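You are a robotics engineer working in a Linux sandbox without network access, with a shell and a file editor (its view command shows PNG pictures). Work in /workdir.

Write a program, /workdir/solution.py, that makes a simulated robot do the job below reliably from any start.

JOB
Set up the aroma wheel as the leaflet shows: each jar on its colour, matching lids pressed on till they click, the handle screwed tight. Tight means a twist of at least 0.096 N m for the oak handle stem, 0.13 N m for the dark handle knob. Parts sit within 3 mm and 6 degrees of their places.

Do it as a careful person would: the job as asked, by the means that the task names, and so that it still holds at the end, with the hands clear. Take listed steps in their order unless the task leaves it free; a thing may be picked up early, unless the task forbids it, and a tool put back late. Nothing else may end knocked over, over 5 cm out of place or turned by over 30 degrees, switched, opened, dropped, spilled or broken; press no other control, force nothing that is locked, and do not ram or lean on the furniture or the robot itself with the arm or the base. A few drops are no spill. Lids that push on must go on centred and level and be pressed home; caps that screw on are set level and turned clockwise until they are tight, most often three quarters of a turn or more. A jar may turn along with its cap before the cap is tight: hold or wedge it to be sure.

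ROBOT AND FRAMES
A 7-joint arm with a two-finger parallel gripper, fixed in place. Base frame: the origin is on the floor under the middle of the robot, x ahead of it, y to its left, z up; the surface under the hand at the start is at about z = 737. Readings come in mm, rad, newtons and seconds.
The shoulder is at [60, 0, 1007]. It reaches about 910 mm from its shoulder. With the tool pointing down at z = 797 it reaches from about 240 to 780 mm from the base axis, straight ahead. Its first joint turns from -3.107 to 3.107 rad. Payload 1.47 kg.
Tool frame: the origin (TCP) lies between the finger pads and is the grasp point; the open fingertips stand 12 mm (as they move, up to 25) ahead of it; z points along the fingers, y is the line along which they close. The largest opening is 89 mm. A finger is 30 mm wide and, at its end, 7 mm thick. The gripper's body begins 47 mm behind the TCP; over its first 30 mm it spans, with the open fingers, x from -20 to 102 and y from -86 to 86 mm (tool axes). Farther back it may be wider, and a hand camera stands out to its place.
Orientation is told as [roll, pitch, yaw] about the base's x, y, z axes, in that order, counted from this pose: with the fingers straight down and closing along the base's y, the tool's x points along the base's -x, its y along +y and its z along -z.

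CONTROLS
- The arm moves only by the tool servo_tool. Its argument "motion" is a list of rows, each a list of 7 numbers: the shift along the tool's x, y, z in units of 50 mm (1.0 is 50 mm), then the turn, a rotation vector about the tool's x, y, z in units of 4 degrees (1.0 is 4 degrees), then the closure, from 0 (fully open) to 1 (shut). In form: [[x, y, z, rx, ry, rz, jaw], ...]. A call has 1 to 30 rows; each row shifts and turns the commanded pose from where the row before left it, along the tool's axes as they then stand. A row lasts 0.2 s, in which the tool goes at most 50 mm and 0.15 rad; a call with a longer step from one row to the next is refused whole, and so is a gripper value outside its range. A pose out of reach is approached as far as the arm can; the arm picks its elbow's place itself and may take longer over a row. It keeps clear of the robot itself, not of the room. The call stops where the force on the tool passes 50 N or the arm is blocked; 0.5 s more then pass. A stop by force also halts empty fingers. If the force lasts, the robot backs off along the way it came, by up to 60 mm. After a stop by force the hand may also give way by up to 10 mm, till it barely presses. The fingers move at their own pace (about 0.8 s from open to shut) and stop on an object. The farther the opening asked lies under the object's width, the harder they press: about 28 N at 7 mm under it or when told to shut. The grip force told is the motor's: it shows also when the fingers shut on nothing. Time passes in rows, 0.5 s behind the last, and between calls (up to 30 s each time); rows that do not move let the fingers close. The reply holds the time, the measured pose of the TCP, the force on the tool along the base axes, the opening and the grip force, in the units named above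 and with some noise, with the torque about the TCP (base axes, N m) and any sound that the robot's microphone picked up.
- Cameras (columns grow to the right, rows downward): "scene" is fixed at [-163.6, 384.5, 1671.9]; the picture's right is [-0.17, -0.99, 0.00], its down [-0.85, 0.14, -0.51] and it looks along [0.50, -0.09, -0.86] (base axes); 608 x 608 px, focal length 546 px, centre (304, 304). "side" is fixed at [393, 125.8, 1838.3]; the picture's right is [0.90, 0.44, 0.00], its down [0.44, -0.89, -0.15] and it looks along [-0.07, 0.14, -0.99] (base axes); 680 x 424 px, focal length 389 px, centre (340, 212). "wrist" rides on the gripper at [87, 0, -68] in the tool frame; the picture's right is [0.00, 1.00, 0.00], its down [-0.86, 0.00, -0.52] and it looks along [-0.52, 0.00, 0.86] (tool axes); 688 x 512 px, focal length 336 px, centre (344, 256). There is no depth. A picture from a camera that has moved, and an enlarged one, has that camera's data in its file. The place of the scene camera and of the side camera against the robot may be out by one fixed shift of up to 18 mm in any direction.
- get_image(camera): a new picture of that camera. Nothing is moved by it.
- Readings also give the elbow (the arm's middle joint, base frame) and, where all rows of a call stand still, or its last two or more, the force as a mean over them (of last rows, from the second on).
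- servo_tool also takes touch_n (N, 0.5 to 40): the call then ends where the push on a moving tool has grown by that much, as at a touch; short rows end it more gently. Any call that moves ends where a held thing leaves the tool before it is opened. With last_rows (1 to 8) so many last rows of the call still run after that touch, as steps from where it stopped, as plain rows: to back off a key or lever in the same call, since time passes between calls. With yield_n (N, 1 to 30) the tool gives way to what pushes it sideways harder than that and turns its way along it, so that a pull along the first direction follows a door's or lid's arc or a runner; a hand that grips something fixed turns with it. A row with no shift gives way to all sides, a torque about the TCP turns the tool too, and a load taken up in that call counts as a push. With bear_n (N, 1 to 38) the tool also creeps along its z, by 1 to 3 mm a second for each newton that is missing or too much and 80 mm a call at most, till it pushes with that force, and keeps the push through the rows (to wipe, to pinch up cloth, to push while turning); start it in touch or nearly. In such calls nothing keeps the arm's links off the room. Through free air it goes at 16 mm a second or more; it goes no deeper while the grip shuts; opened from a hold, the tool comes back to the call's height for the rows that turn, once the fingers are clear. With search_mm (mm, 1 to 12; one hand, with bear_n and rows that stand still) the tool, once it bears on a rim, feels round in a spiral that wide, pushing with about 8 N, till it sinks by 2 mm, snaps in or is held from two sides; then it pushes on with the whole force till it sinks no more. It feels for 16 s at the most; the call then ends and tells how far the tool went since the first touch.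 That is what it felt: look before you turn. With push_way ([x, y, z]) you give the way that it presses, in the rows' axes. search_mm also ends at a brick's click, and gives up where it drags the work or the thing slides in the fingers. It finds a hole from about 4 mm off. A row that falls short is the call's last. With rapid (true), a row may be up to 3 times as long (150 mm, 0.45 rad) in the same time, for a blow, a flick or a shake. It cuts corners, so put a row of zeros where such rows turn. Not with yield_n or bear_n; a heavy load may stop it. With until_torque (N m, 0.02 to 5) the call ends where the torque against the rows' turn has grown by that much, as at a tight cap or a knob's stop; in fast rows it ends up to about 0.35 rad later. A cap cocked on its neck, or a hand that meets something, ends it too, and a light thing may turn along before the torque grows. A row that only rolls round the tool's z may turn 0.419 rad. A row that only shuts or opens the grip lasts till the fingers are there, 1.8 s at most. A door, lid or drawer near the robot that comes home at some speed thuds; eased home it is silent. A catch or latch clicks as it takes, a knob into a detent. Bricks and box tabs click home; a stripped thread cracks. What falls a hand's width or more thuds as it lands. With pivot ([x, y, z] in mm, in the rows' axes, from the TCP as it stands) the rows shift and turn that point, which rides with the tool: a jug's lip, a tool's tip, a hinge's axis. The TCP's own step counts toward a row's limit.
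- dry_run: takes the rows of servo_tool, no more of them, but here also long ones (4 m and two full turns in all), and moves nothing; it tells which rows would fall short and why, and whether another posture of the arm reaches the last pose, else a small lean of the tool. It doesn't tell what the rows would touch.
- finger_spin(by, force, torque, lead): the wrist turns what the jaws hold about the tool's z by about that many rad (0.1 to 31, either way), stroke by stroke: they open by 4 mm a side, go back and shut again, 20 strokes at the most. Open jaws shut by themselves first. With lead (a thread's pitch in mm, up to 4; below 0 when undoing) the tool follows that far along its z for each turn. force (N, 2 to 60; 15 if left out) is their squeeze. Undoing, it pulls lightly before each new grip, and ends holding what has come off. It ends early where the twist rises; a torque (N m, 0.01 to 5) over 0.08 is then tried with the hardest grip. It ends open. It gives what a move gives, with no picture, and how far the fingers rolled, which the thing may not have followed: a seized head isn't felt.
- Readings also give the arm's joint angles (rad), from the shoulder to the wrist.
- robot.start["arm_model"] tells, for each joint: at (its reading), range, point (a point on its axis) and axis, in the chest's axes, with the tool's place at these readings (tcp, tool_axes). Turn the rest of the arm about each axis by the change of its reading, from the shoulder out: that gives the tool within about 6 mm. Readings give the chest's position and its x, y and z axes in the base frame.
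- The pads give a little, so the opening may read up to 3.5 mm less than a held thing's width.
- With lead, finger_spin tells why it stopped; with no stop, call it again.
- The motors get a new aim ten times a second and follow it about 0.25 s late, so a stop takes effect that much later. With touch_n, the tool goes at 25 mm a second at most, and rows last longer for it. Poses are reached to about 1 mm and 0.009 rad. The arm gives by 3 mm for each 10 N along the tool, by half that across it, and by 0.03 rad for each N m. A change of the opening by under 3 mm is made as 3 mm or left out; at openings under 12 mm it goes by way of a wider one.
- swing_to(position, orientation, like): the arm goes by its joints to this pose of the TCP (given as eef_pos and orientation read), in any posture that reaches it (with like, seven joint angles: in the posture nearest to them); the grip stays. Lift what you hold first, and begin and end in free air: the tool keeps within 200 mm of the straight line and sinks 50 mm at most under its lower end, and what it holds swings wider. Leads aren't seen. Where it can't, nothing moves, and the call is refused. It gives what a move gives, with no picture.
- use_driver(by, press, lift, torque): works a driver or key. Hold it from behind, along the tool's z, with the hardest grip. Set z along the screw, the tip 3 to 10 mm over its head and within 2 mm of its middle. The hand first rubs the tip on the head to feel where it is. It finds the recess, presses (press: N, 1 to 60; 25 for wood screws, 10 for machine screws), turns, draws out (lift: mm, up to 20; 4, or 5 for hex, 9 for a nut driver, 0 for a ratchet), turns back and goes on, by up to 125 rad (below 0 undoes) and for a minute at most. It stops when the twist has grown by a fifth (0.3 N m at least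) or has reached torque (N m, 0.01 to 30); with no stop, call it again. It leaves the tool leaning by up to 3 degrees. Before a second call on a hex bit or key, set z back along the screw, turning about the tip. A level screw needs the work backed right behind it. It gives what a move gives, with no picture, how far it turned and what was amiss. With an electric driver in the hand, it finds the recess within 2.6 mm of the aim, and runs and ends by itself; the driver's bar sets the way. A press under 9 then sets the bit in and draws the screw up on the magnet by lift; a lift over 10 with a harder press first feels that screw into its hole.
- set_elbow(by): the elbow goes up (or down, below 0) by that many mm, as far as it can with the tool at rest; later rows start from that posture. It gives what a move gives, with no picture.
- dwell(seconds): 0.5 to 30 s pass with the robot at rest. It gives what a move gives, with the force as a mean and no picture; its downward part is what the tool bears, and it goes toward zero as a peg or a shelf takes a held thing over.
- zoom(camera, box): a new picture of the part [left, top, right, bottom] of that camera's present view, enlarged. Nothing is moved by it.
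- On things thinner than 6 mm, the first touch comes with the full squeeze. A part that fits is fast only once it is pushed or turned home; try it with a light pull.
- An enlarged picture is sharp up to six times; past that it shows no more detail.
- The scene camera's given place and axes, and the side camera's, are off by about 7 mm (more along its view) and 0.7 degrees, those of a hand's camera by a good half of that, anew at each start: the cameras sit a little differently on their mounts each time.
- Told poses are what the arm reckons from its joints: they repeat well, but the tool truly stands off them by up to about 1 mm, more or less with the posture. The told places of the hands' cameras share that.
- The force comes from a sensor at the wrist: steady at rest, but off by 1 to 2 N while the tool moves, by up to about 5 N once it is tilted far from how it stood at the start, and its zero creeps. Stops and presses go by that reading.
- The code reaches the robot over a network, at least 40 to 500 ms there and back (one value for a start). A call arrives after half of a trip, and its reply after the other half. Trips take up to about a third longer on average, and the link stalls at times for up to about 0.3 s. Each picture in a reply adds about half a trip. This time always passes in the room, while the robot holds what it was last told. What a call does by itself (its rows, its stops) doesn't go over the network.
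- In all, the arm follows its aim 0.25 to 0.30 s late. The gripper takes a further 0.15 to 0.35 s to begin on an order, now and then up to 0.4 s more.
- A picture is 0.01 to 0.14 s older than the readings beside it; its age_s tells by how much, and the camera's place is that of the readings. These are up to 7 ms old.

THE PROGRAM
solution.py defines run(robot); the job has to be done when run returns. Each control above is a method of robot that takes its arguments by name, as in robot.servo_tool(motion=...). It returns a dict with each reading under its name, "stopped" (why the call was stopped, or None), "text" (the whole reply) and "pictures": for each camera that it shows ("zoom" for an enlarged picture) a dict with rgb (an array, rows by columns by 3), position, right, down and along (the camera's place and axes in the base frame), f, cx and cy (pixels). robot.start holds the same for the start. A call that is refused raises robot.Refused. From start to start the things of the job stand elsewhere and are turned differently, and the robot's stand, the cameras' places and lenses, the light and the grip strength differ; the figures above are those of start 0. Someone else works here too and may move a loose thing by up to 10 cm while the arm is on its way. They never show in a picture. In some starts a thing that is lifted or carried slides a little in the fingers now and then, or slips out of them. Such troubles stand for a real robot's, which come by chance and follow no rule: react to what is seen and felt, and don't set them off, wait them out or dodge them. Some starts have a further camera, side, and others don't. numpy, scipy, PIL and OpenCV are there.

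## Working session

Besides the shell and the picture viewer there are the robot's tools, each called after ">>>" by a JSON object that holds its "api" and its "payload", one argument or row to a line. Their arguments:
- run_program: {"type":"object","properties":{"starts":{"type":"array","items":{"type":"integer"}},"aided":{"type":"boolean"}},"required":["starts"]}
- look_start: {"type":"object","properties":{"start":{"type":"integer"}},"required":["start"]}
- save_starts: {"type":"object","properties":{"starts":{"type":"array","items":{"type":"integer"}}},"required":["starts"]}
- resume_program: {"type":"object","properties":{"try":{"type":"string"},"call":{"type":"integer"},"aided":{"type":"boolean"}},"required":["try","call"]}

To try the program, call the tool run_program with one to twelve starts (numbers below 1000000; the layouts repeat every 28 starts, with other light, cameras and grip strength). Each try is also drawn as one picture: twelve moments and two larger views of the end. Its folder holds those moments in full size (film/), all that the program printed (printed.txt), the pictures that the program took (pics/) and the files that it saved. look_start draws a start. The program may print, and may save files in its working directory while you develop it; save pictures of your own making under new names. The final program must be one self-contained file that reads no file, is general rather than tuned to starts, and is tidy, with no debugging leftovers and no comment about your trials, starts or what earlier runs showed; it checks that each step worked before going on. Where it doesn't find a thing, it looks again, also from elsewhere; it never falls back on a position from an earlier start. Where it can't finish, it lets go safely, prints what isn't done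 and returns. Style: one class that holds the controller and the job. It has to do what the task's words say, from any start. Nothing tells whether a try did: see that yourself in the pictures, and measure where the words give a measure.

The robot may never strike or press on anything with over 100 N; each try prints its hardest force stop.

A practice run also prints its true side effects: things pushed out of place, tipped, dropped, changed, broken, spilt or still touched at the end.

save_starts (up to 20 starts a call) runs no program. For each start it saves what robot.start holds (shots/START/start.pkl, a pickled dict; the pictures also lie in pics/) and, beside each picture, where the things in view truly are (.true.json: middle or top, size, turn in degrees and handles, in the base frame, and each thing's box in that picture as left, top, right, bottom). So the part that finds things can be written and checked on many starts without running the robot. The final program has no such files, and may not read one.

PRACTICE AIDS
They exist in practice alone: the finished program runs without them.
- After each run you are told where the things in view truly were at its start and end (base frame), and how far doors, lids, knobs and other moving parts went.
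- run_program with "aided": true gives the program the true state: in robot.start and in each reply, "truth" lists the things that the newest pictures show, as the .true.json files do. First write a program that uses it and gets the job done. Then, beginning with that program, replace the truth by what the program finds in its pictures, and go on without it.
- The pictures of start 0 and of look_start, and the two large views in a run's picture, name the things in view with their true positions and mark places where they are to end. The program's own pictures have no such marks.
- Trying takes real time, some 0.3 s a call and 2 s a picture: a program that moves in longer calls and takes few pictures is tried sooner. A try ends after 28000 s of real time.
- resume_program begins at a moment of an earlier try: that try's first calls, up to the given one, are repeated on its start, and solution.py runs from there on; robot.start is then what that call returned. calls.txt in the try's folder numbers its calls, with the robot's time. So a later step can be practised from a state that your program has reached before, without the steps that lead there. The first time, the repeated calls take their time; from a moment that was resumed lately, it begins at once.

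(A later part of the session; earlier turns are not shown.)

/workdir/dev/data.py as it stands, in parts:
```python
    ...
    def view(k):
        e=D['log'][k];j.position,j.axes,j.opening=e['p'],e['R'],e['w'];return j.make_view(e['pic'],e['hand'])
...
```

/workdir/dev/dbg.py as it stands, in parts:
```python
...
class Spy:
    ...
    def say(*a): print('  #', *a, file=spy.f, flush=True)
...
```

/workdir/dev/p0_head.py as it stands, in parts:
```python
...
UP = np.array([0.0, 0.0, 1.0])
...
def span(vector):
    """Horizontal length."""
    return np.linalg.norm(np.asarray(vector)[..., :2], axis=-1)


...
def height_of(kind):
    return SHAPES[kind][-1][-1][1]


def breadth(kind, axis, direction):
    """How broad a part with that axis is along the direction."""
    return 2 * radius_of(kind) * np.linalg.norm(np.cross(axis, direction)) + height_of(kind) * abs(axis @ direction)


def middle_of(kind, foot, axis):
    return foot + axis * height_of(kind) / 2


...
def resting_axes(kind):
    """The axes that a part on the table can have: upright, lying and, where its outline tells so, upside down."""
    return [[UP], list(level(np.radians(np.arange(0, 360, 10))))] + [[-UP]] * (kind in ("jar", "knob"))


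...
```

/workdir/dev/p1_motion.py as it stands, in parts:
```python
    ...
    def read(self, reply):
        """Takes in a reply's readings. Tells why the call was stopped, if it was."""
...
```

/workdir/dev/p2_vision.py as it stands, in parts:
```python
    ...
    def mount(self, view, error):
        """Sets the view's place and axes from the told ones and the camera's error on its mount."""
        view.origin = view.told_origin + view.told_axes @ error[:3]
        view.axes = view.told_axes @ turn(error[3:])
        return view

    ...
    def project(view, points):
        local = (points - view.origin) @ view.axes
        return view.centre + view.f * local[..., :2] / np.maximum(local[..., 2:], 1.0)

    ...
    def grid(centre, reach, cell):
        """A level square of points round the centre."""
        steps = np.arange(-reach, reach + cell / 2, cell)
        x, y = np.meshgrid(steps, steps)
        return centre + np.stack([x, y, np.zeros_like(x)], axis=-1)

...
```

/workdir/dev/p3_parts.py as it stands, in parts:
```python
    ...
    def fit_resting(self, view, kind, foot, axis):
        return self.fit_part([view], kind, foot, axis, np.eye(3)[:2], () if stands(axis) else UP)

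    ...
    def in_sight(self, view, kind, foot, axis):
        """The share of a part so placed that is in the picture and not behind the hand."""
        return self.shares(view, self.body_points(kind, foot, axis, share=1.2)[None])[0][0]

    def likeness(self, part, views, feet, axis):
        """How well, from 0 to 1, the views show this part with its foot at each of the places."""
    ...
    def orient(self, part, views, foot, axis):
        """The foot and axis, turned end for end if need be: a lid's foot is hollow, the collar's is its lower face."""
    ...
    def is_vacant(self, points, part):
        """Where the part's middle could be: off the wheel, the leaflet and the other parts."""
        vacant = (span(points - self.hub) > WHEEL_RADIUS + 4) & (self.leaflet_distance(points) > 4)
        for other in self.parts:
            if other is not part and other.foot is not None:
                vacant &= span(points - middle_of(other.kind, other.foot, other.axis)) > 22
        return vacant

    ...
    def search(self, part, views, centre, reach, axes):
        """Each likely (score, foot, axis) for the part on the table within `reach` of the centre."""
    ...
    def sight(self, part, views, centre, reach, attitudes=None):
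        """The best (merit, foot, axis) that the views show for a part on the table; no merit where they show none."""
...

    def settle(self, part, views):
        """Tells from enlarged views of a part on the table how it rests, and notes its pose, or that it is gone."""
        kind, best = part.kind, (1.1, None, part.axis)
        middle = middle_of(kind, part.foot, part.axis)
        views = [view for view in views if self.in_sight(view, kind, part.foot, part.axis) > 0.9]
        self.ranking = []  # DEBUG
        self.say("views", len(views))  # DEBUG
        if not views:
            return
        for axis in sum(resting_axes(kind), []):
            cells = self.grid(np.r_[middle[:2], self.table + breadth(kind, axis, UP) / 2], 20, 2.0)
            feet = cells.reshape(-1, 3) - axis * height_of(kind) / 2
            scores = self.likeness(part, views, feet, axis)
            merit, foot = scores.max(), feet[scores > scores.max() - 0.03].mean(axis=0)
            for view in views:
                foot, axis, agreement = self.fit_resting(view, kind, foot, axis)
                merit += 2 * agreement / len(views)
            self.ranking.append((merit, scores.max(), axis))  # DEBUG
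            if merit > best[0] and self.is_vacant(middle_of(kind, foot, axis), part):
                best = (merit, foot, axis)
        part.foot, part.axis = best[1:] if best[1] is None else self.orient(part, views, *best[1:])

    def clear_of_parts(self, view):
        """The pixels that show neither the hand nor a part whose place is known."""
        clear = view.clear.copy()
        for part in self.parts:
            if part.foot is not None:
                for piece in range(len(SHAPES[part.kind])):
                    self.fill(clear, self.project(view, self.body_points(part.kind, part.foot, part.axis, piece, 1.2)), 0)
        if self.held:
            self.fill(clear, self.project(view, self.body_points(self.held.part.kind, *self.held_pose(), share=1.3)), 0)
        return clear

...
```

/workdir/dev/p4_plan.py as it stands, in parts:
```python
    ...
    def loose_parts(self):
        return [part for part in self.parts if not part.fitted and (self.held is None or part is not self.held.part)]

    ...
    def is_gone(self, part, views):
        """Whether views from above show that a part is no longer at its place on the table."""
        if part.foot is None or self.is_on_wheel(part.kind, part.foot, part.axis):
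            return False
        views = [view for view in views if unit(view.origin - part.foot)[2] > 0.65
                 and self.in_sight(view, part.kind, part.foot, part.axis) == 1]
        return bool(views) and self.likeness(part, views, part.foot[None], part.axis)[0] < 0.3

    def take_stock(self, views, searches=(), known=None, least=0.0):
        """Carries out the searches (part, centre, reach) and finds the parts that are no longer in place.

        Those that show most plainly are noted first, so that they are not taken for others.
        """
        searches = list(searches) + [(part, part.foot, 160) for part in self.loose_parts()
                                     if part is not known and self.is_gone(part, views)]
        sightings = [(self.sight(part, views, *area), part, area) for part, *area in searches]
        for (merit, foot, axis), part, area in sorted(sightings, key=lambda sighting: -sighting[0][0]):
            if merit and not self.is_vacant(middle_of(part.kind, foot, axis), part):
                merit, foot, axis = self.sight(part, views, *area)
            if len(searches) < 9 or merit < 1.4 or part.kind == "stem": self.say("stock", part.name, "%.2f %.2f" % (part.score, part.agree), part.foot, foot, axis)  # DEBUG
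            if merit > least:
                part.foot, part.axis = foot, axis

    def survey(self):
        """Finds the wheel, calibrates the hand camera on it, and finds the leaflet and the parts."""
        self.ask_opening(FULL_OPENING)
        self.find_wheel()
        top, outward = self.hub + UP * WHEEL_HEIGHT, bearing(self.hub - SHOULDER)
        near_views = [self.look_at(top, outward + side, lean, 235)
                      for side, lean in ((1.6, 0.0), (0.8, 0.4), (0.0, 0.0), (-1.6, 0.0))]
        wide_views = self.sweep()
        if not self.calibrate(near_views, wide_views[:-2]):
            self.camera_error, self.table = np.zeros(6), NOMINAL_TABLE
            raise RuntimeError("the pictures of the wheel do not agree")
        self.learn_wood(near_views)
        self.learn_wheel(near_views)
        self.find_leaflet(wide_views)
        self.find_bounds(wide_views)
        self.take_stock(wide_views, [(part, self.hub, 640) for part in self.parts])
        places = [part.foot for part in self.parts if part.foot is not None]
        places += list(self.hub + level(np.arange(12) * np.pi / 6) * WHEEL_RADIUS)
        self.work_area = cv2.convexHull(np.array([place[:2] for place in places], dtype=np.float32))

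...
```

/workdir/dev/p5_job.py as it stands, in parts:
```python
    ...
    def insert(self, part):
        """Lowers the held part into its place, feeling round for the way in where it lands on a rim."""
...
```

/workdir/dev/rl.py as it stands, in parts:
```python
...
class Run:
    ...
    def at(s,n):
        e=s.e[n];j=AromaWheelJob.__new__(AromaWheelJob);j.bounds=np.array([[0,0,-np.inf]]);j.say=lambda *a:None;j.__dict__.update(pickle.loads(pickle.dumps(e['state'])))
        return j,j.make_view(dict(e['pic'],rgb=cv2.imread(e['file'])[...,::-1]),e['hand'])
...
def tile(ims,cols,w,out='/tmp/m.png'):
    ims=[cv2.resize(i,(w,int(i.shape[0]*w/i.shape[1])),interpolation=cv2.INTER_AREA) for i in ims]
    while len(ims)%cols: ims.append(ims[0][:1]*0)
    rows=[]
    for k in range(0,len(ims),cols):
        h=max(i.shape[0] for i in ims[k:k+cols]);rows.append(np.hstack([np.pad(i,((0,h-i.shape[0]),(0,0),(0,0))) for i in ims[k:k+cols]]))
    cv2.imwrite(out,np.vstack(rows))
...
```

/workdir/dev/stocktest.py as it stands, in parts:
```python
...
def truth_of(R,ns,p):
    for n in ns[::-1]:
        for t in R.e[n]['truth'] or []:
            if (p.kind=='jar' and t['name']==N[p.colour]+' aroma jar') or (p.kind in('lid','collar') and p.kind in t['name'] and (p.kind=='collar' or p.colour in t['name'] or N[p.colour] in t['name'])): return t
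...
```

```bash
cd /workdir && sed -n 28,62p runs/020_start103/trace.txt | cut -c1-200; sed -n 318,346p runs/020_start103/trace.txt | cut -c1-200; cat dev/rl.py dev/dbg.py dev/stocktest.py
```

```text
28 look_over>look_at>shoot get_image  
29 look_at>travel>go_through  motio=23 51.3 [370.6,230.6,1032.8] [-0.2,0.1,0.2] [-0.04,-0.02,-0.01] 14.1 0.1 [1.2,-0.6,0.0,1.2,-1.4] 
30 sweep>look_at>shoot get_image  
31 sweep>look_at>straighten_arm swing_to  53.9 [405.1,256.4,1067.4] [-0.3,0.3,0.2] [-0.05,-0.04,-0.01] 14.1 0.0 [0.7,-0.0,0.0,1.4,0.0] 
32 look_at>travel>go_through  motio=14 57.3 [273.4,321.8,1031.6] [0.0,0.2,0.3] [-0.01,0.01,-0.01] 14.1 0.1 [0.7,0.4,-0.1,1.2,1.5] 
33 sweep>look_at>shoot get_image  
  # shares [0.97 0.92 0.97 0.91 0.92 0.88 0.95 0.87 0.65 0.92 0.72 0.77]
  # calib True [397.15 360.76 736.83] 312.6 [-1.76 -3.54 -5.66] [ 0.82 -4.24  2.38]
  # leaflet 1.5179365
  # stock oak stem 0.68 0.83 None [247.58 629.46 749.13] [-0.11 -0.99  0.  ]
34 look_at>travel>go_through  motio=17 91.6 [335.5,303.8,964.4] [-0.2,0.6,0.2] [-0.12,-0.01,-0.04] 14.1 0.1 [0.9,-0.1,-0.1,0.4,0.1] 
35 look_over>look_at>shoot get_image  
36 pick>inspect>magnify zoom  
37 look_at>travel>go_through  motio=16 95.9 [8.2,407.2,963.8] [0.0,0.3,0.0] [-0.08,0.0,-0.01] 14.1 0.1 [1.6,0.1,0.1,0.4,-0.1] 
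38 look_over>look_at>shoot get_image  
39 pick>inspect>magnify zoom  
40 look_at>travel>go_through  motio=11 99.1 [225.5,524.8,963.8] [-0.5,0.1,0.1] [-0.06,-0.06,-0.04] 14.1 0.1 [1.2,0.0,-0.0,0.4,0.0] 
41 look_over>look_at>shoot get_image  
42 pick>inspect>magnify zoom  
  # views 3
  # settle oak stem [247.87 629.25 749.13] [-0.11 -0.99  0.  ] | 2.38/0.80[-0.11 -0.99  0.  ] 1.73/0.53[0.11 0.99 0.  ] 0.85/0.33[0. 0. 1.] 
43 arrive>travel>go_through  motio=30 110.0 [241.9,573.7,832.9] [0.0,0.3,0.2] [-0.07,0.01,-0.01] 38.7 0.1 [1.5,-0.2,0.6,0.3,2.5] 
44 pick>reach_for>shoot get_image  
  # find oak stem True 0.95 0.74 [248.37 629.05 749.13] [-0.12 -0.99  0.  ]  [1. 0.]
45 reach_for>move>go_through  motio=2 111.5 [242.1,573.7,825.2] [-0.3,0.1,0.1] [-0.06,-0.04,-0.03] 38.7 0.0 [1.5,-0.2,0.6,0.3,2.5] 
46 pick>reach_for>feel  motio=12 touch=6 114.5 [242.2,574.2,767.9] [-0.1,0.4,0.3] [-0.11,-0.01,-0.02] 38.7 0.1 [1.4,-0.1,0.7,0.1,2.3] 
47 take_upright>pick>grip  motio=1 116.0 [242.1,574.2,767.9] [-0.2,0.3,0.4] [-0.1,-0.03,-0.02] 24.9 22.7 [1.4,-0.1,0.7,0.1,2.3] 
48 take_upright>pick>shoot get_image  
49 pick>view_of_held>magnify zoom  
  # gripped oak stem [ 0.54 -0.32 -0.25] 0.78
50 arrive>travel>go_through  motio=30 123.1 [499.6,433.2,856.3] [-0.4,0.5,-0.1] [-0.14,-0.08,-0.01] 24.9 23.4 [0.3,0.3,0.7,1.0,-0.6] 
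51 arrive>travel>go_through  motio=17 127.3 [605.8,304.2,841.5] [-0.6,0.6,-0.4] [-0.15,-0.09,-0.05] 24.9 23.4 [-0.1,0.5,0.7,1.3,-2.1] 
52 take_upright>set_down>shoot get_image  
53 track_held>view_of_held>magnify zoom  
  # held stem [-1.25  0.55  0.57] 0.0 0.56
242 press>hover>shoot get_image  
  # wheel True [395.99 360.7  736.83] 312.7 (212, 226)
243 press>move>go_through  motio=2 702.2 [329.1,336.3,847.2] [-0.2,0.6,-0.2] [-0.09,-0.04,-0.01] 0.0 17.4 [-0.5,1.5,-0.6,0.8,-2.2] 
244 fit>press>feel  motio=13 touch=5 705.0 [328.4,336.2,830.3] [-0.2,0.6,-0.2] [-0.08,-0.02,-0.01] 0.0 17.6 [-0.5,1.4,-0.6,0.8,-2.1] stopped in row 11: touch
  # touch jar [-0.03  0.38 -0.49]
  # pressed False [-0.03  0.38 -0.49] [0. 0. 0.]
245 rise>move>go_through  motio=3 706.2 [328.7,335.5,850.3] [-0.2,0.6,-0.4] [-0.09,-0.03,-0.01] 0.0 17.1 [-0.5,1.5,-0.6,0.8,-2.2] 
246 straighten_arm>travel>go_through  motio=27 712.3 [328.8,336.4,1067.3] [-0.2,0.5,-0.3] [-0.08,-0.04,-0.01] 14.1 0.0 [-1.3,2.3,-0.2,1.4,0.2] 
247 look_over>look_at>straighten_arm swing_to  715.7 [328.9,336.1,1066.6] [-0.3,0.9,-0.3] [-0.12,-0.05,0.0] 14.1 0.0 [0.9,0.0,0.0,1.4,-0.0] 
248 look_at>travel>go_through  motio=17 719.8 [374.4,-64.5,965.9] [-0.4,0.9,-0.1] [-0.13,-0.06,-0.04] 14.1 0.1 [0.2,-0.3,-0.4,0.9,0.3] 
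249 look_over>look_at>shoot get_image  
250 pick>inspect>magnify zoom  
251 look_at>travel>go_through  motio=16 724.0 [284.2,231.3,965.9] [-0.5,0.6,-0.5] [-0.08,-0.1,-0.05] 14.1 0.1 [0.9,-0.1,-0.1,0.8,0.1] 
252 look_over>look_at>shoot get_image  
253 pick>inspect>magnify zoom  
254 look_at>travel>go_through  motio=11 727.2 [382.6,99.5,966.0] [-0.3,1.1,-0.3] [-0.16,-0.06,-0.07] 14.1 0.1 [0.5,-0.2,-0.2,0.7,0.2] 
255 look_over>look_at>shoot get_image  
256 pick>inspect>magnify zoom  
  # views 3
  # settle blue jar [414.73 105.89 786.83] [ 0.  0. -1.] | 1.45/0.66[ 0.  0. -1.] 1.12/0.64[-0.55 -0.84  0.  ] 1.11/0.57[0.36 0.93 0.  ] 
257 arrive>travel>go_through  motio=15 735.2 [406.0,82.6,832.2] [-0.6,0.7,-0.1] [-0.13,-0.08,-0.1] 49.9 0.0 [1.2,-1.6,-0.3,0.2,-1.3] 
258 pick>reach_for>shoot get_image  
  # find blue jar True 1.00 0.40 [414.73 105.89 786.83] [ 0.  0. -1.]  [1. 0.]
259 reach_for>move>go_through  motio=2 736.5 [404.7,83.1,823.9] [-0.4,0.8,-0.1] [-0.14,-0.06,-0.09] 49.9 0.1 [1.2,-1.6,-0.3,0.2,-1.3] 
260 pick>reach_for>feel  motio=12 touch=6 739.5 [404.8,82.9,766.4] [-0.7,0.6,-0.1] [-0.13,-0.1,-0.13] 49.9 0.2 [1.5,-2.0,-0.3,0.1,-1.5] 
261 take_upright>pick>grip  motio=1 741.5 [405.0,82.7,767.0] [-0.5,0.6,0.3] [-0.14,-0.06,-0.11] 19.6 0.1 [1.5,-2.0,-0.3,0.1,-1.5] stopped in row 1: the held thing left the tool; the commanded pose is 
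262 take_upright>pick>grip  motio=1 742.8 [405.1,82.9,766.8] [-0.6,0.8,-0.3] [-0.13,-0.09,-0.12] 46.4 0.0 [1.5,-2.0,-0.3,0.1,-1.5] 
  # PRINT Trying again: the fingers missed the blue jar
263 rise>move>go_through  motio=3 744.0 [404.5,82.6,806.7] [-0.7,0.7,-0.2] [-0.11,-0.09,-0.12] 46.4 0.1 [1.3,-1.7,-0.3,0.2,-1.4] 
"""run log loader: R=Run(dir); j,v=R.at(n) gives job state + view for my call number n"""
import sys,pickle,glob,os;sys.path[:0]=['/workdir','/workdir/dev']
from solution import *
np.set_printoptions(suppress=True,precision=2,linewidth=200)
class Run:
    def __init__(s,d):
        if not os.path.isdir(d): d=glob.glob('/workdir/runs/'+d+'*')[0]
        s.d=d;s.log=[pickle.loads(x) for x in pickle.load(open(d+'/log.pkl','rb'))]
        files=[f for f in sorted(glob.glob(d+'/pics/*.png'),key=lambda f:int(os.path.basename(f).split('_')[0])) if not os.path.basename(f).startswith('000')]
        ns={int(l.split()[0]) for l in open(d+'/trace.txt') if l[0]!=' ' and (' get_image' in l or ' zoom' in l)};es=[e for e in s.log if e['n'] in ns]
        s.e={e['n']:dict(e,file=f) for e,f in zip(es,files if len(files)-len(es)==1 else files[len(files)-len(es):])}
    def at(s,n):
        e=s.e[n];j=AromaWheelJob.__new__(AromaWheelJob);j.bounds=np.array([[0,0,-np.inf]]);j.say=lambda *a:None;j.__dict__.update(pickle.loads(pickle.dumps(e['state'])))
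        return j,j.make_view(dict(e['pic'],rgb=cv2.imread(e['file'])[...,::-1]),e['hand'])
def draw(v,j,items,scale=1):
    im=cv2.resize(np.clip(v.rgb[...,::-1]*1.25,0,255).astype(np.uint8),None,fx=scale,fy=scale,interpolation=cv2.INTER_CUBIC)
    for pts,c in items:
        for p in j.project(v,pts): cv2.circle(im,tuple(np.round((p+.5)*scale-.5).astype(int).tolist()),1,c,-1)
    return im
def tile(ims,cols,w,out='/tmp/m.png'):
    ims=[cv2.resize(i,(w,int(i.shape[0]*w/i.shape[1])),interpolation=cv2.INTER_AREA) for i in ims]
    while len(ims)%cols: ims.append(ims[0][:1]*0)
    rows=[]
    for k in range(0,len(ims),cols):
        h=max(i.shape[0] for i in ims[k:k+cols]);rows.append(np.hstack([np.pad(i,((0,h-i.shape[0]),(0,0),(0,0))) for i in ims[k:k+cols]]))
    cv2.imwrite(out,np.vstack(rows))
if __name__=='__main__':
    R=Run(sys.argv[1]);ims=[]
    for n in sys.argv[4:]:
        im=np.clip(cv2.imread(R.e[int(n)]['file'])*1.25,0,255).astype(np.uint8);cv2.putText(im,n,(4,24),0,.9,(0,0,255),2);ims.append(im)
    tile(ims,int(sys.argv[2]),int(sys.argv[3]))


import pickle, time, traceback, sys
class Spy:
    def __init__(s, robot):
        s._r = robot; s.start = robot.start; s.Refused = robot.Refused; s.n = 0; s.truth = None; s.f = open('trace.txt', 'w')
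    def __getattr__(s, name):
        fn = getattr(s._r, name)
        def call(**kw):
            o = fn(**kw); s.n += 1; assert s.n < 2000, 'too long'; s.truth = o.get('truth')
            st = [f.name for f in traceback.extract_stack()[:-1] if f.name not in ('follow', 'run', 'w', '<module>', '_run_code', '_run_module_as_main', 'main', '<listcomp>')][-3:]
            skip = ('mean force', 'clock', 'eef_pos', 'orientation', 'contact_force', 'torque', 'width', 'finger_force', 'joint', 'elbow', 'chest', 'taken')
            extra = ' | '.join(l for l in o['text'].split('\n') if not l.startswith(skip) and 'f, cx and cy' not in l)
            extra = extra.split('; the commanded pose now')[0].replace('the force on the tool changed by as much as was asked', 'touch') + ''.join(' | ' + x for x in extra.split('; the commanded pose now')[-1].split(' | ')[1:] if 'commanded pose now' in extra)
            a = {k: (len(v) if k == 'motion' else v) for k, v in kw.items() if k not in ('camera', 'box', 'position', 'orientation', 'like')}
            vals = [o[k] for k in ('clock', 'eef_pos', 'contact_force', 'torque', 'width', 'finger_force') if k in o]
            if 'joint angles' in o: vals.append([round(o['joint angles'][k], 1) for k in (0, 2, 4, 5, 6)])
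            print(s.n, '>'.join(st), name if name != 'servo_tool' else '', ' '.join(f'{k[:5]}={v}' for k, v in a.items()), *[str(v).replace(' ', '') for v in vals], extra, file=s.f, flush=True)
            return o
        return call

def run(robot):
    np.set_printoptions(suppress=True, precision=2, linewidth=200)
    spy = Spy(robot); j = AromaWheelJob(spy); t = time.time(); log = []
    def say(*a): print('  #', *a, file=spy.f, flush=True)
    import builtins
    def pr(*a, **k):
        if not k: say('PRINT', *a); a = (spy.n, j.held.part.name if j.held else '') + tuple(str(x).replace('Trying again: ', '').replace('; the commanded pose is now the measured one', '')[:160] for x in a)
        if k or a[-1] != 'dropped': builtins.print(*a, **k)
    globals()['print'] = pr
    mv = j.make_view; j.say = say
    def make_view(p, h):
        v = mv(p, h); q = dict(p); q.pop('rgb')
        log.append(pickle.dumps(dict(pic=q, hand=h, n=spy.n, truth=spy.truth, state={k: x for k, x in vars(j).items() if k not in ('robot', 'reply') and not callable(x)})))
        return v
    j.make_view = make_view
    def hook(name, after):
        if not hasattr(j, name): return
        fn = getattr(j, name)
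        def w(*a, **k):
            r = fn(*a, **k); after(r, *a); return r
        setattr(j, name, w)
    hook('find_again', lambda r, p, *a: say('find', p.name, r, '%.2f %.2f' % (p.score, p.agree), p.foot, p.axis if p.axis[2] < .9 else '', getattr(j, 'hollow', '') if p.kind == 'lid' and r else '', np.array(j.cover)))
    def rank(p):
        rs = sorted(j.ranking, key=lambda r: -r[0]); out = []
        for r in rs:
            if all(r[2] @ o[2] < .9 for o in out): out.append(r)
        return ' '.join('%.2f/%.2f%s' % r for r in out[:3])
    hook('settle', lambda r, p, *a: say('settle', p.name, p.foot, p.axis, '|', rank(p), j.hollow if p.kind == 'lid' else ''))
    hook('find_on_wheel', lambda r, p, *a: say('onwheel', p.name, r, '%.2f %.2f' % (p.score, p.agree), p.foot, p.axis))
    hook('track_wheel', lambda r, *a: say('wheel', r, j.hub, '%.1f' % np.degrees(j.wheel_yaw), j.wheel_quality))
    hook('calibrate', lambda r, *a: say('calib', r, j.hub, '%.1f' % np.degrees(j.wheel_yaw), j.camera_error[:3], j.camera_error[3:] * 1000))
    try:
        j.run()
    except Exception:
        say(traceback.format_exc()); print(traceback.format_exc().split('\n')[-2][:200])
    pickle.dump(log, open('log.pkl', 'wb')); print('real s', round(time.time() - t))
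from rl import *
import time
N=dict(pink='rose',orange='peach',green='apple',yellow='lemon',white='vanilla',blue='violet',purple='plum',red='cherry')
def truth_of(R,ns,p):
    for n in ns[::-1]:
        for t in R.e[n]['truth'] or []:
            if (p.kind=='jar' and t['name']==N[p.colour]+' aroma jar') or (p.kind in('lid','collar') and p.kind in t['name'] and (p.kind=='collar' or p.colour in t['name'] or N[p.colour] in t['name'])): return t
if __name__=='__main__':
  for d in sys.argv[1:]:
    R=Run(d);L=[l for l in open(R.d+'/trace.txt') if 'get_image' in l]
    runs=[];cur=[]
    for l in L:
        if 'look_over' in l: cur.append(int(l.split()[0]))
        else:
            if len(cur)>=8: runs.append((cur[:8],int(l.split()[0])))
            cur=[]
    for ns,nxt in runs:
        j,_=R.at(nxt)
        if j.leaflet is None: continue
        views=[j.mount(R.at(n)[1],j.camera_error) for n in ns]
        old={p.name:p.foot for p in j.parts}
        for p in j.loose_parts(): p.foot=None;p.axis=UP
        t0=time.time();j.find_bounds(views);j.take_stock(views,[(p,j.hub,640) for p in j.loose_parts()]);out=[]
        for p in j.loose_parts():
            t=truth_of(R,ns,p)
            if p.foot is None: out.append(f"MISS {p.name} {p.score:.2f} {p.agree:.2f} {t and t['centre']}");continue
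            m=middle_of(p.kind,p.foot,p.axis)
            if t and (span(m-t['centre'])>5 or abs(np.degrees(np.arccos(p.axis[2]))-t['tilt'])>30): out.append(f"WRONG {p.name} {p.score:.2f} {p.agree:.2f} {m} {p.axis} {t['centre']} {t['tilt']}")
            elif not t and (old[p.name] is None or span(old[p.name]-p.foot)>5): out.append(f"DIFF {p.name} {p.score:.2f} {p.agree:.2f} {p.foot} {p.axis} {old[p.name]}")
            elif p.score+p.agree<1.35: out.append(f"weak {p.name} {p.score:.2f} {p.agree:.2f}")
        print(d[5:],ns[0],'%.0fs'%(time.time()-t0),'wall %.0f'%min(j.wall_room(R.e[n]['state']['position'],R.e[n]['state']['axes']) for n in ns),'; '.join(out),flush=True)
```

```bash
cd /workdir && sed -n 1,28p runs/020_start103/trace.txt | cut -c1-120 | grep get_image; cat > /tmp/t1.py <<'E'
import sys;sys.path.insert(0,'/workdir/dev')
from rl import *
R=Run('/workdir/runs/020_start103')
ns=[int(l.split()[0]) for l in open(R.d+'/trace.txt') if 'get_image' in l]
ns=[n for n in ns if n<=33][-10:]
print(ns)
j,_=R.at(35)
for p in j.parts:
    if p.colour=='blue': print(p)
views=[j.mount(R.at(n)[1],j.camera_error) for n in ns]
for p in j.parts: p.foot=None;p.axis=UP
for p in j.parts:
    if p.colour=='blue':
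        for axes in resting_axes(p.kind):
            for score,foot,axis in j.search(p,views,j.hub,640,axes):
                nearest = sorted(views, key=lambda view: -j.in_sight(view, p.kind, foot, axis) ** 4/ np.linalg.norm(view.origin - foot))
                print(p.name,'%.2f'%score,foot,axis,[(ns[[id(w) for w in views].index(id(v))],round(j.fit_resting(v,p.kind,foot,axis)[2],2)) for v in nearest[:3]])
ims=[]
for n,v in zip(ns,views):
    px=j.project(v,np.array([[143.5,448.5,760]]))[0]
    if 0<px[0]<688 and 0<px[1]<512:
        im=np.clip(v.rgb[...,::-1]*1.25,0,255).astype(np.uint8);im=np.pad(im,((60,60),(60,60),(0,0)))
        x,y=px.astype(int);im=cv2.resize(im[y:y+120,x:x+120],(300,300));cv2.putText(im,str(n),(4,24),0,.9,(0,0,255),2);ims.append(im)
tile(ims,4,300)
E
rm -f /tmp/m.png; python3 /tmp/t1.py
```

```text
2 find_wheel>look_at>shoot get_image  
4 survey>look_at>shoot get_image  
6 survey>look_at>shoot get_image  
8 survey>look_at>shoot get_image  
10 survey>look_at>shoot get_image  
12 look_over>look_at>shoot get_image  
15 look_over>look_at>shoot get_image  
17 look_over>look_at>shoot get_image  
19 look_over>look_at>shoot get_image  
22 look_over>look_at>shoot get_image  
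24 look_over>look_at>shoot get_image  
26 look_over>look_at>shoot get_image  
28 look_over>look_at>shoot get_image  
[12, 15, 17, 19, 22, 24, 26, 28, 30, 33]
namespace(name='blue jar', kind='jar', colour='blue', step=8, foot=array([412.53, 109.01, 786.83]), axis=array([ 0.,  0., -1.]), fitted=False, score=np.float64(0.8645796336335883), agree=np.float32(0.63758385))
namespace(name='blue lid', kind='lid', colour='blue', step=16, foot=array([144.28, 447.76, 736.83]), axis=array([0., 0., 1.]), fitted=False, score=np.float64(0.9091906215067088), agree=np.float32(0.8898355))
blue jar 0.57 [412.15 108.26 736.83] [0. 0. 1.] [(26, np.float32(0.5)), (30, np.float32(0.28)), (33, np.float32(0.22))]
blue jar 1.00 [142.15 445.76 736.83] [0. 0. 1.] [(24, np.float32(0.79)), (26, np.float32(0.72)), (17, np.float32(0.73))]
blue jar 0.83 [420.72 117.42 752.83] [-0.64 -0.77  0.  ] [(26, np.float32(0.42)), (33, np.float32(0.24)), (30, np.float32(0.31))]
blue jar 0.78 [394.65  79.11 752.83] [0.5  0.87 0.  ] [(26, np.float32(0.49)), (33, np.float32(0.26)), (28, np.float32(0.23))]
blue jar 0.69 [161.31 435.76 752.83] [-0.87  0.5   0.  ] [(24, np.float32(0.35)), (26, np.float32(0.59)), (17, np.float32(0.4))]
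blue jar 0.58 [150.71 461.76 752.83] [-0.34 -0.94  0.  ] [(24, np.float32(0.36)), (26, np.float32(0.4)), (17, np.float32(0.42))]
blue jar 0.68 [156.31 437.19 752.83] [-0.77  0.64  0.  ] [(24, np.float32(0.37)), (26, np.float32(0.48)), (17, np.float32(0.42))]
blue jar 0.52 [152.15 464.91 752.83] [-0.5  -0.87  0.  ] [(24, np.float32(0.35)), (26, np.float32(0.37)), (17, np.float32(0.31))]
blue jar 0.83 [412.15 110.76 786.83] [-0. -0. -1.] [(26, np.float32(0.63)), (30, np.float32(0.37)), (33, np.float32(0.39))]
blue jar 0.98 [144.65 445.76 786.83] [-0. -0. -1.] [(24, np.float32(0.72)), (26, np.float32(0.75)), (17, np.float32(0.71))]
blue lid 1.00 [414.65 105.76 736.83] [0. 0. 1.] [(26, np.float32(0.76)), (30, np.float32(0.48)), (33, np.float32(0.43))]
blue lid 0.89 [142.15 445.76 736.83] [0. 0. 1.] [(24, np.float32(0.89)), (26, np.float32(0.52)), (17, np.float32(0.59))]
blue lid 0.91 [142.15 448.26 736.83] [0. 0. 1.] [(24, np.float32(0.89)), (26, np.float32(0.53)), (17, np.float32(0.59))]
blue lid 1.00 [412.15 105.76 736.83] [0. 0. 1.] [(26, np.float32(0.76)), (33, np.float32(0.43)), (30, np.float32(0.48))]
blue lid 1.00 [412.15 100.76 736.83] [0. 0. 1.] [(26, np.float32(0.76)), (30, np.float32(0.48)), (33, np.float32(0.42))]
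blue lid 1.00 [414.65 103.26 736.83] [0. 0. 1.] [(26, np.float32(0.76)), (30, np.float32(0.48)), (33, np.float32(0.43))]
blue lid 1.00 [412.15 116.26 753.83] [-0. -1.  0.] [(26, np.float32(0.7)), (30, np.float32(0.46)), (33, np.float32(0.42))]
blue lid 1.00 [413.27 100.39 753.83] [0.17 0.98 0.  ] [(26, np.float32(0.62)), (30, np.float32(0.51)), (33, np.float32(0.31))]
blue lid 0.74 [143.53 448.41 753.83] [ 0.77 -0.64  0.  ] [(24, np.float32(0.6)), (26, np.float32(0.59)), (17, np.float32(0.62))]
blue lid 0.71 [156.58 441.76 753.83] [-0.87  0.5   0.  ] [(24, np.float32(0.56)), (26, np.float32(0.58)), (17, np.float32(0.59))]
blue lid 0.66 [144.67 448.03 753.83] [-0.94  0.34  0.  ] [(24, np.float32(0.55)), (26, np.float32(0.53)), (17, np.float32(0.54))]
blue lid 0.63 [127.14 453.5  753.83] [ 0.94 -0.34  0.  ] [(24, np.float32(0.37)), (26, np.float32(0.52)), (17, np.float32(0.61))]
blue lid 1.00 [412.15 116.26 753.83] [-0. -1.  0.] [(26, np.float32(0.7)), (30, np.float32(0.46)), (33, np.float32(0.42))]
blue lid 1.00 [413.27 100.39 753.83] [0.17 0.98 0.  ] [(26, np.float32(0.62)), (30, np.float32(0.51)), (33, np.float32(0.31))]
blue lid 0.73 [143.53 448.41 753.83] [ 0.77 -0.64  0.  ] [(24, np.float32(0.6)), (26, np.float32(0.59)), (17, np.float32(0.62))]
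blue lid 0.71 [156.58 441.76 753.83] [-0.87  0.5   0.  ] [(24, np.float32(0.56)), (26, np.float32(0.58)), (17, np.float32(0.59))]
blue lid 0.95 [412.15 102.76 753.83] [0. 1. 0.] [(26, np.float32(0.62)), (30, np.float32(0.44)), (33, np.float32(0.31))]
blue lid 0.94 [414.89 118.28 753.83] [-0.34 -0.94  0.  ] [(26, np.float32(0.68)), (30, np.float32(0.49)), (33, np.float32(0.31))]
```

View /tmp/m.png

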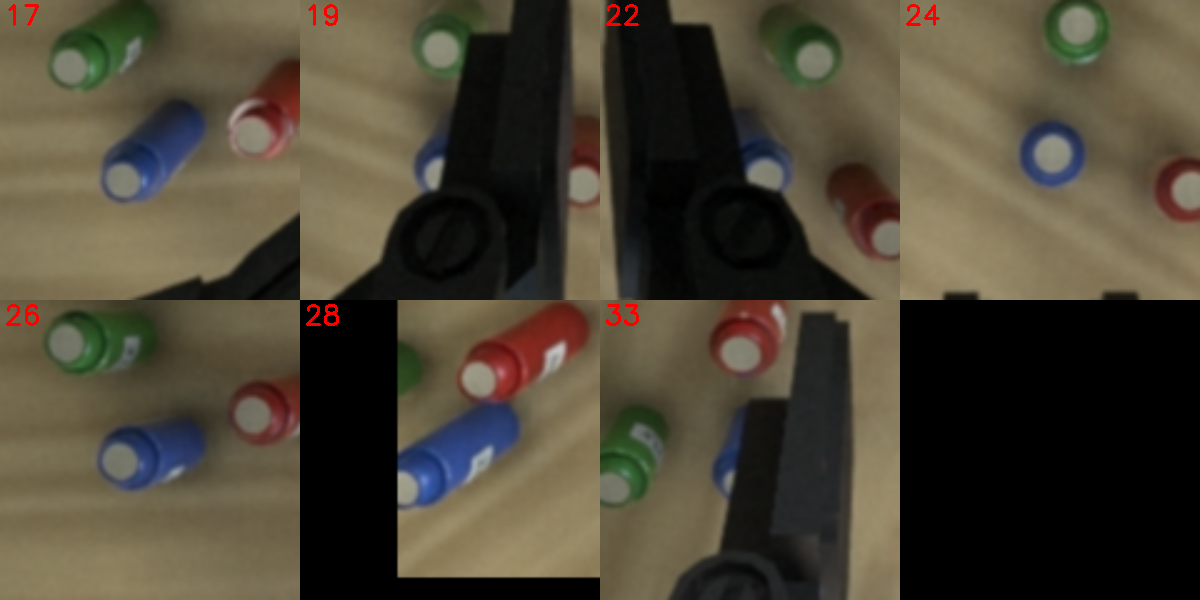

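```bash
cd /workdir && cp -r dev dev_bak020 && cat dev/ed.py dev/build.sh && cat > /tmp/e.py <<'E'
import sys;sys.path.insert(0,'/workdir/dev')
from ed import *
s=open('/workdir/dev/p3_parts.py').read()
a=s.index('    def settle(self');b=s.index('    def clear_of_parts')
s=s[:a]+'''    def resting_pose(self, part, views, middle):
        """The best (merit, foot, axis) that enlarged views show for a part on the table at about that place."""
        kind, best = part.kind, (0.0, None, None)
        for axis in sum(resting_axes(kind), []):
            cells = self.grid(np.r_[middle[:2], self.table + breadth(kind, axis, UP) / 2], 20, 2.0)
            feet = cells.reshape(-1, 3) - axis * height_of(kind) / 2
            scores = self.likeness(part, views, feet, axis)
            merit, foot = scores.max(), feet[scores > scores.max() - 0.03].mean(axis=0)
            for view in views:
                foot, axis, agreement = self.fit_resting(view, kind, foot, axis)
                merit += 2 * agreement / len(views)
            self.ranking.append((merit, scores.max(), axis, kind))  # DEBUG
            if merit > best[0] and self.is_vacant(middle_of(kind, foot, axis), part):
                best = (merit, foot, axis)
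        return best

    def settle(self, part, views):
        """Tells from enlarged views how a part rests on the table, or that it is gone or is another of its colour."""
        middle = middle_of(part.kind, part.foot, part.axis)
        views = [view for view in views if self.in_sight(view, part.kind, part.foot, part.axis) > 0.9]
        self.ranking = []  # DEBUG
        self.say("views", len(views))  # DEBUG
        if not views:
            return
        part.foot = None
        sightings = [(*self.resting_pose(other, views, middle), other) for other in self.loose_parts()
                     if other.colour == part.colour]
        for merit, foot, axis, other in sorted(sightings, key=lambda sighting: -sighting[0]):
            if merit > (1.1 if other is part else 1.9) and self.is_vacant(middle_of(other.kind, foot, axis), other):
                other.foot, other.axis = self.orient(other, views, foot, axis)

'''+s[b:]
open('/workdir/dev/p3_parts.py','w').write(s)
s=open('/workdir/dev/p4_plan.py').read()
a=s.index('    def take_stock(self');b=s.index('    def survey')
s=s[:a]+'''    def take_stock(self, views, searches=(), known=None, least=0.0):
        """Carries out the searches (part, centre, reach) and finds the parts that are no longer in place.

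        Those that show most plainly are noted first, so that they are not taken for others, and upright jars
        sooner, since from above they look like lids.
        """
        def precedence(sighting):
            (merit, _, axis), part, _ = sighting
            return -merit - 0.3 * (merit > 0 and part.kind == "jar" and axis[2] > 0.97)

        searches = list(searches) + [(part, part.foot, 160) for part in self.loose_parts()
                                     if part is not known and self.is_gone(part, views)]
        sightings = [(self.sight(part, views, *area), part, area) for part, *area in searches]
        for (merit, foot, axis), part, area in sorted(sightings, key=precedence):
            if merit and not self.is_vacant(middle_of(part.kind, foot, axis), part):
                merit, foot, axis = self.sight(part, views, *area)
            if len(searches) < 9 or merit < 1.4 or part.kind == "stem" or axis[2] < 0.9: self.say("stock", part.name, "%.2f %.2f" % (part.score, part.agree), part.foot, foot, axis)  # DEBUG
            if merit > least:
                part.foot, part.axis = foot, axis

'''+s[b:]
open('/workdir/dev/p4_plan.py','w').write(s)
s=open('/workdir/dev/dbg.py').read()
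s=s.replace("if all(r[2] @ o[2] < .9 for o in out)","if all(r[2] @ o[2] < .9 or r[3] != o[3] for o in out)").replace("'%.2f/%.2f%s' % r","'%.2f/%.2f%s%s' % r")
open('/workdir/dev/dbg.py','w').write(s)
E
python3 /tmp/e.py && dev/build.sh && cat > dev/surveytest.py <<'E'
from rl import *
from stocktest import truth_of
import time
for d in sys.argv[1:]:
    R=Run(d);L=[l for l in open(R.d+'/trace.txt')]
    k=[i for i,l in enumerate(L) if '# calib True' in l]
    if not k: continue
    ns=[int(l.split()[0]) for l in L[:k[0]] if 'get_image' in l][-10:]
    nxt=[int(l.split()[0]) for l in L[k[0]:] if 'get_image' in l]
    if not nxt: continue
    j,_=R.at(nxt[0])
    views=[j.mount(R.at(n)[1],j.camera_error) for n in ns]
    old={p.name:p.foot for p in j.parts}
    for p in j.parts: p.foot=None;p.axis=UP
    t0=time.time();j.take_stock(views,[(p,j.hub,640) for p in j.parts]);out=[]
    for p in j.parts:
        t=truth_of(R,ns,p)
        if p.foot is None: out.append(f"MISS {p.name} {p.score:.2f} {p.agree:.2f} {t and t['centre']}");continue
        m=middle_of(p.kind,p.foot,p.axis)
        if t and (span(m-t['centre'])>5 or abs(np.degrees(np.arccos(p.axis[2]))-t['tilt'])>30): out.append(f"WRONG {p.name} {p.score:.2f} {p.agree:.2f} {m} {p.axis} {t['centre']} {t['tilt']}")
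        elif not t and (old[p.name] is None or span(old[p.name]-p.foot)>5): out.append(f"DIFF {p.name} {p.score:.2f} {p.agree:.2f} {p.foot} {p.axis} {old[p.name]}")
        elif p.score+p.agree<1.35: out.append(f"weak {p.name} {p.score:.2f} {p.agree:.2f}")
    print(os.path.basename(d),'%.0fs'%(time.time()-t0),'; '.join(out),flush=True)
E
cd dev; (python3 surveytest.py /workdir/runs/020_start10[0-5] > /tmp/a.txt 2>&1 &) ; python3 surveytest.py /workdir/runs/020_start10[6-9] /workdir/runs/020_start11[01]; sleep 20; cat /tmp/a.txt
cat > /tmp/t2.py <<'E'
import sys;sys.path.insert(0,'/workdir/dev')
from rl import *
import time
R=Run('/workdir/runs/020_start103')
L=open(R.d+'/trace.txt').readlines()
for i,l in enumerate(L):
    if '# settle blue' in l:
        ns=[int(x.split()[0]) for x in L[:i] if 'inspect>magnify' in x][-3:]
        j,_=R.at(ns[-1]);views=[R.at(n)[1] for n in ns]
        p=[p for p in j.parts if p.name==' '.join(l.split()[2:4])][0]
        t=time.time();j.settle(p,views)
        print(ns,p.name,{k:round(max([r[0] for r in j.ranking if r[3]==k],default=0),2) for k in('jar','lid')},[(q.kind,q.foot,q.axis) for q in j.parts if q.colour=='blue'],round(time.time()-t))
E
python3 /tmp/t2.py
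```

```text
import re
def sub(p,a,b):
    p='/workdir/dev/'+p;s=open(p).read();assert s.count(a)==1,(s.count(a),a);open(p,'w').write(s.replace(a,b))
def method(p,text):
    """replace the method(s) of that name, or append"""
    p='/workdir/dev/'+p;s=open(p).read();text=text.strip('\n')+'\n\n'
    name=re.search(r'def (\w+)',text).group(1)
    m=re.search(r'(    @staticmethod\n)?    def %s\(.*?\n\n(?=    def |    @|    # -|\Z)'%name,s,re.S)
    open(p,'w').write(s[:m.start()]+text+s[m.end():] if m else s+text)
def drop(p,name):
    p='/workdir/dev/'+p;s=open(p).read()
    m=re.search(r'(    @staticmethod\n)?    def %s\(.*?\n\n(?=    def |    @|    # -|\Z)'%name,s,re.S)
    open(p,'w').write(s[:m.start()]+s[m.end():])
#!/bin/bash
cd /workdir/dev
if [ "$1" = final ]; then
  cat p0_head.py p1_motion.py p2_vision.py p3_parts.py p4_plan.py p5_job.py | grep -v '# DEBUG' | sed -e :a -e '/^\n*$/{$d;N;ba' -e '}' > ../solution.py
  printf '\n\ndef run(robot):\n    AromaWheelJob(robot).run()\n' >> ../solution.py
else cat p0_head.py p1_motion.py p2_vision.py p3_parts.py p4_plan.py p5_job.py dbg.py $1 > ../solution.py; fi
python3 -m py_compile ../solution.py
020_start106 46s 
020_start107 48s 
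020_start108 50s DIFF oak stem 0.89 0.79 [288.4  503.21 755.21] [ 0.53 -0.85  0.  ] [283.48 504.98 755.21]
020_start109 49s 
020_start110 49s 
020_start111 47s 
020_start100 46s 
020_start101 48s 
020_start102 49s DIFF oak stem 0.65 0.84 [324.29 669.86 744.52] [ 0.7  -0.72  0.  ] [322.43 664.88 744.52]
020_start103 50s DIFF blue lid 1.00 0.76 [413.28 104.39 736.83] [0. 0. 1.] [144.28 447.76 736.83]
020_start104 48s 
020_start105 42s 
[250, 253, 256] blue jar {'jar': np.float64(1.45), 'lid': np.float64(2.45)} [('jar', None, array([ 0.,  0., -1.])), ('lid', array([413.28, 105.01, 736.83]), array([0., 0., 1.]))] 3
[272, 275, 278] blue jar {'jar': np.float64(1.48), 'lid': np.float64(2.49)} [('jar', None, array([ 0.,  0., -1.])), ('lid', array([418.7 , 113.38, 736.83]), array([0., 0., 1.]))] 3
[296, 299, 302] blue jar {'jar': np.float64(1.32), 'lid': np.float64(2.46)} [('jar', None, array([ 0.,  0., -1.])), ('lid', array([436.18, 136.48, 736.83]), array([0., 0., 1.]))] 3
[321, 324, 327] blue jar {'jar': np.float64(1.16), 'lid': np.float64(2.75)} [('jar', None, array([ 0.04, -1.  ,  0.  ])), ('lid', array([555.14, 196.09, 753.83]), array([-0.05,  1.  ,  0.  ]))] 3
[346, 349, 352] blue jar {'jar': np.float64(1.29), 'lid': np.float64(2.55)} [('jar', None, array([-0.,  0.,  1.])), ('lid', array([558.79, 219.1 , 736.83]), array([0., 0., 1.]))] 3
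[366, 369, 372] blue jar {'jar': np.float64(1.33), 'lid': np.float64(2.56)} [('jar', None, array([ 0.,  0., -1.])), ('lid', array([561.3 , 225.9 , 736.83]), array([0., 0., 1.]))] 3
[388, 391, 394] blue jar {'jar': np.float64(1.35), 'lid': np.float64(2.54)} [('jar', None, array([ 0.,  0., -1.])), ('lid', array([561.33, 233.8 , 736.83]), array([0., 0., 1.]))] 4
[408, 411, 414] blue jar {'jar': np.float64(1.3), 'lid': np.float64(2.54)} [('jar', None, array([ 0.,  0., -1.])), ('lid', array([564.33, 243.28, 736.83]), array([0., 0., 1.]))] 4
[430, 433, 436] blue jar {'jar': np.float64(1.35), 'lid': np.float64(2.54)} [('jar', None, array([ 0.,  0., -1.])), ('lid', array([573.92, 249.75, 736.83]), array([0., 0., 1.]))] 4
[455, 458, 461] blue jar {'jar': np.float64(1.18), 'lid': np.float64(2.75)} [('jar', None, array([ 0.04, -1.  ,  0.  ])), ('lid', array([579.09, 196.48, 753.83]), array([-0.04,  1.  ,  0.  ]))] 4
[510, 513, 516] blue jar {'jar': np.float64(2.41), 'lid': np.float64(1.72)} [('jar', array([143.73, 448.74, 736.83]), array([0., 0., 1.])), ('lid', None, array([0., 0., 1.]))] 4
[730, 733, 736] blue lid {'jar': 0, 'lid': np.float64(2.85)} [('jar', array([331.63, 390.69, 755.83]), array([0., 0., 1.])), ('lid', array([575.53, 197.25, 753.83]), array([-0.03,  1.  ,  0.  ]))] 2
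[756, 759, 762] blue lid {'jar': 0, 'lid': np.float64(2.53)} [('jar', array([331.63, 390.69, 755.83]), array([0., 0., 1.])), ('lid', array([577.85, 221.2 , 736.83]), array([0., 0., 1.]))] 2
```

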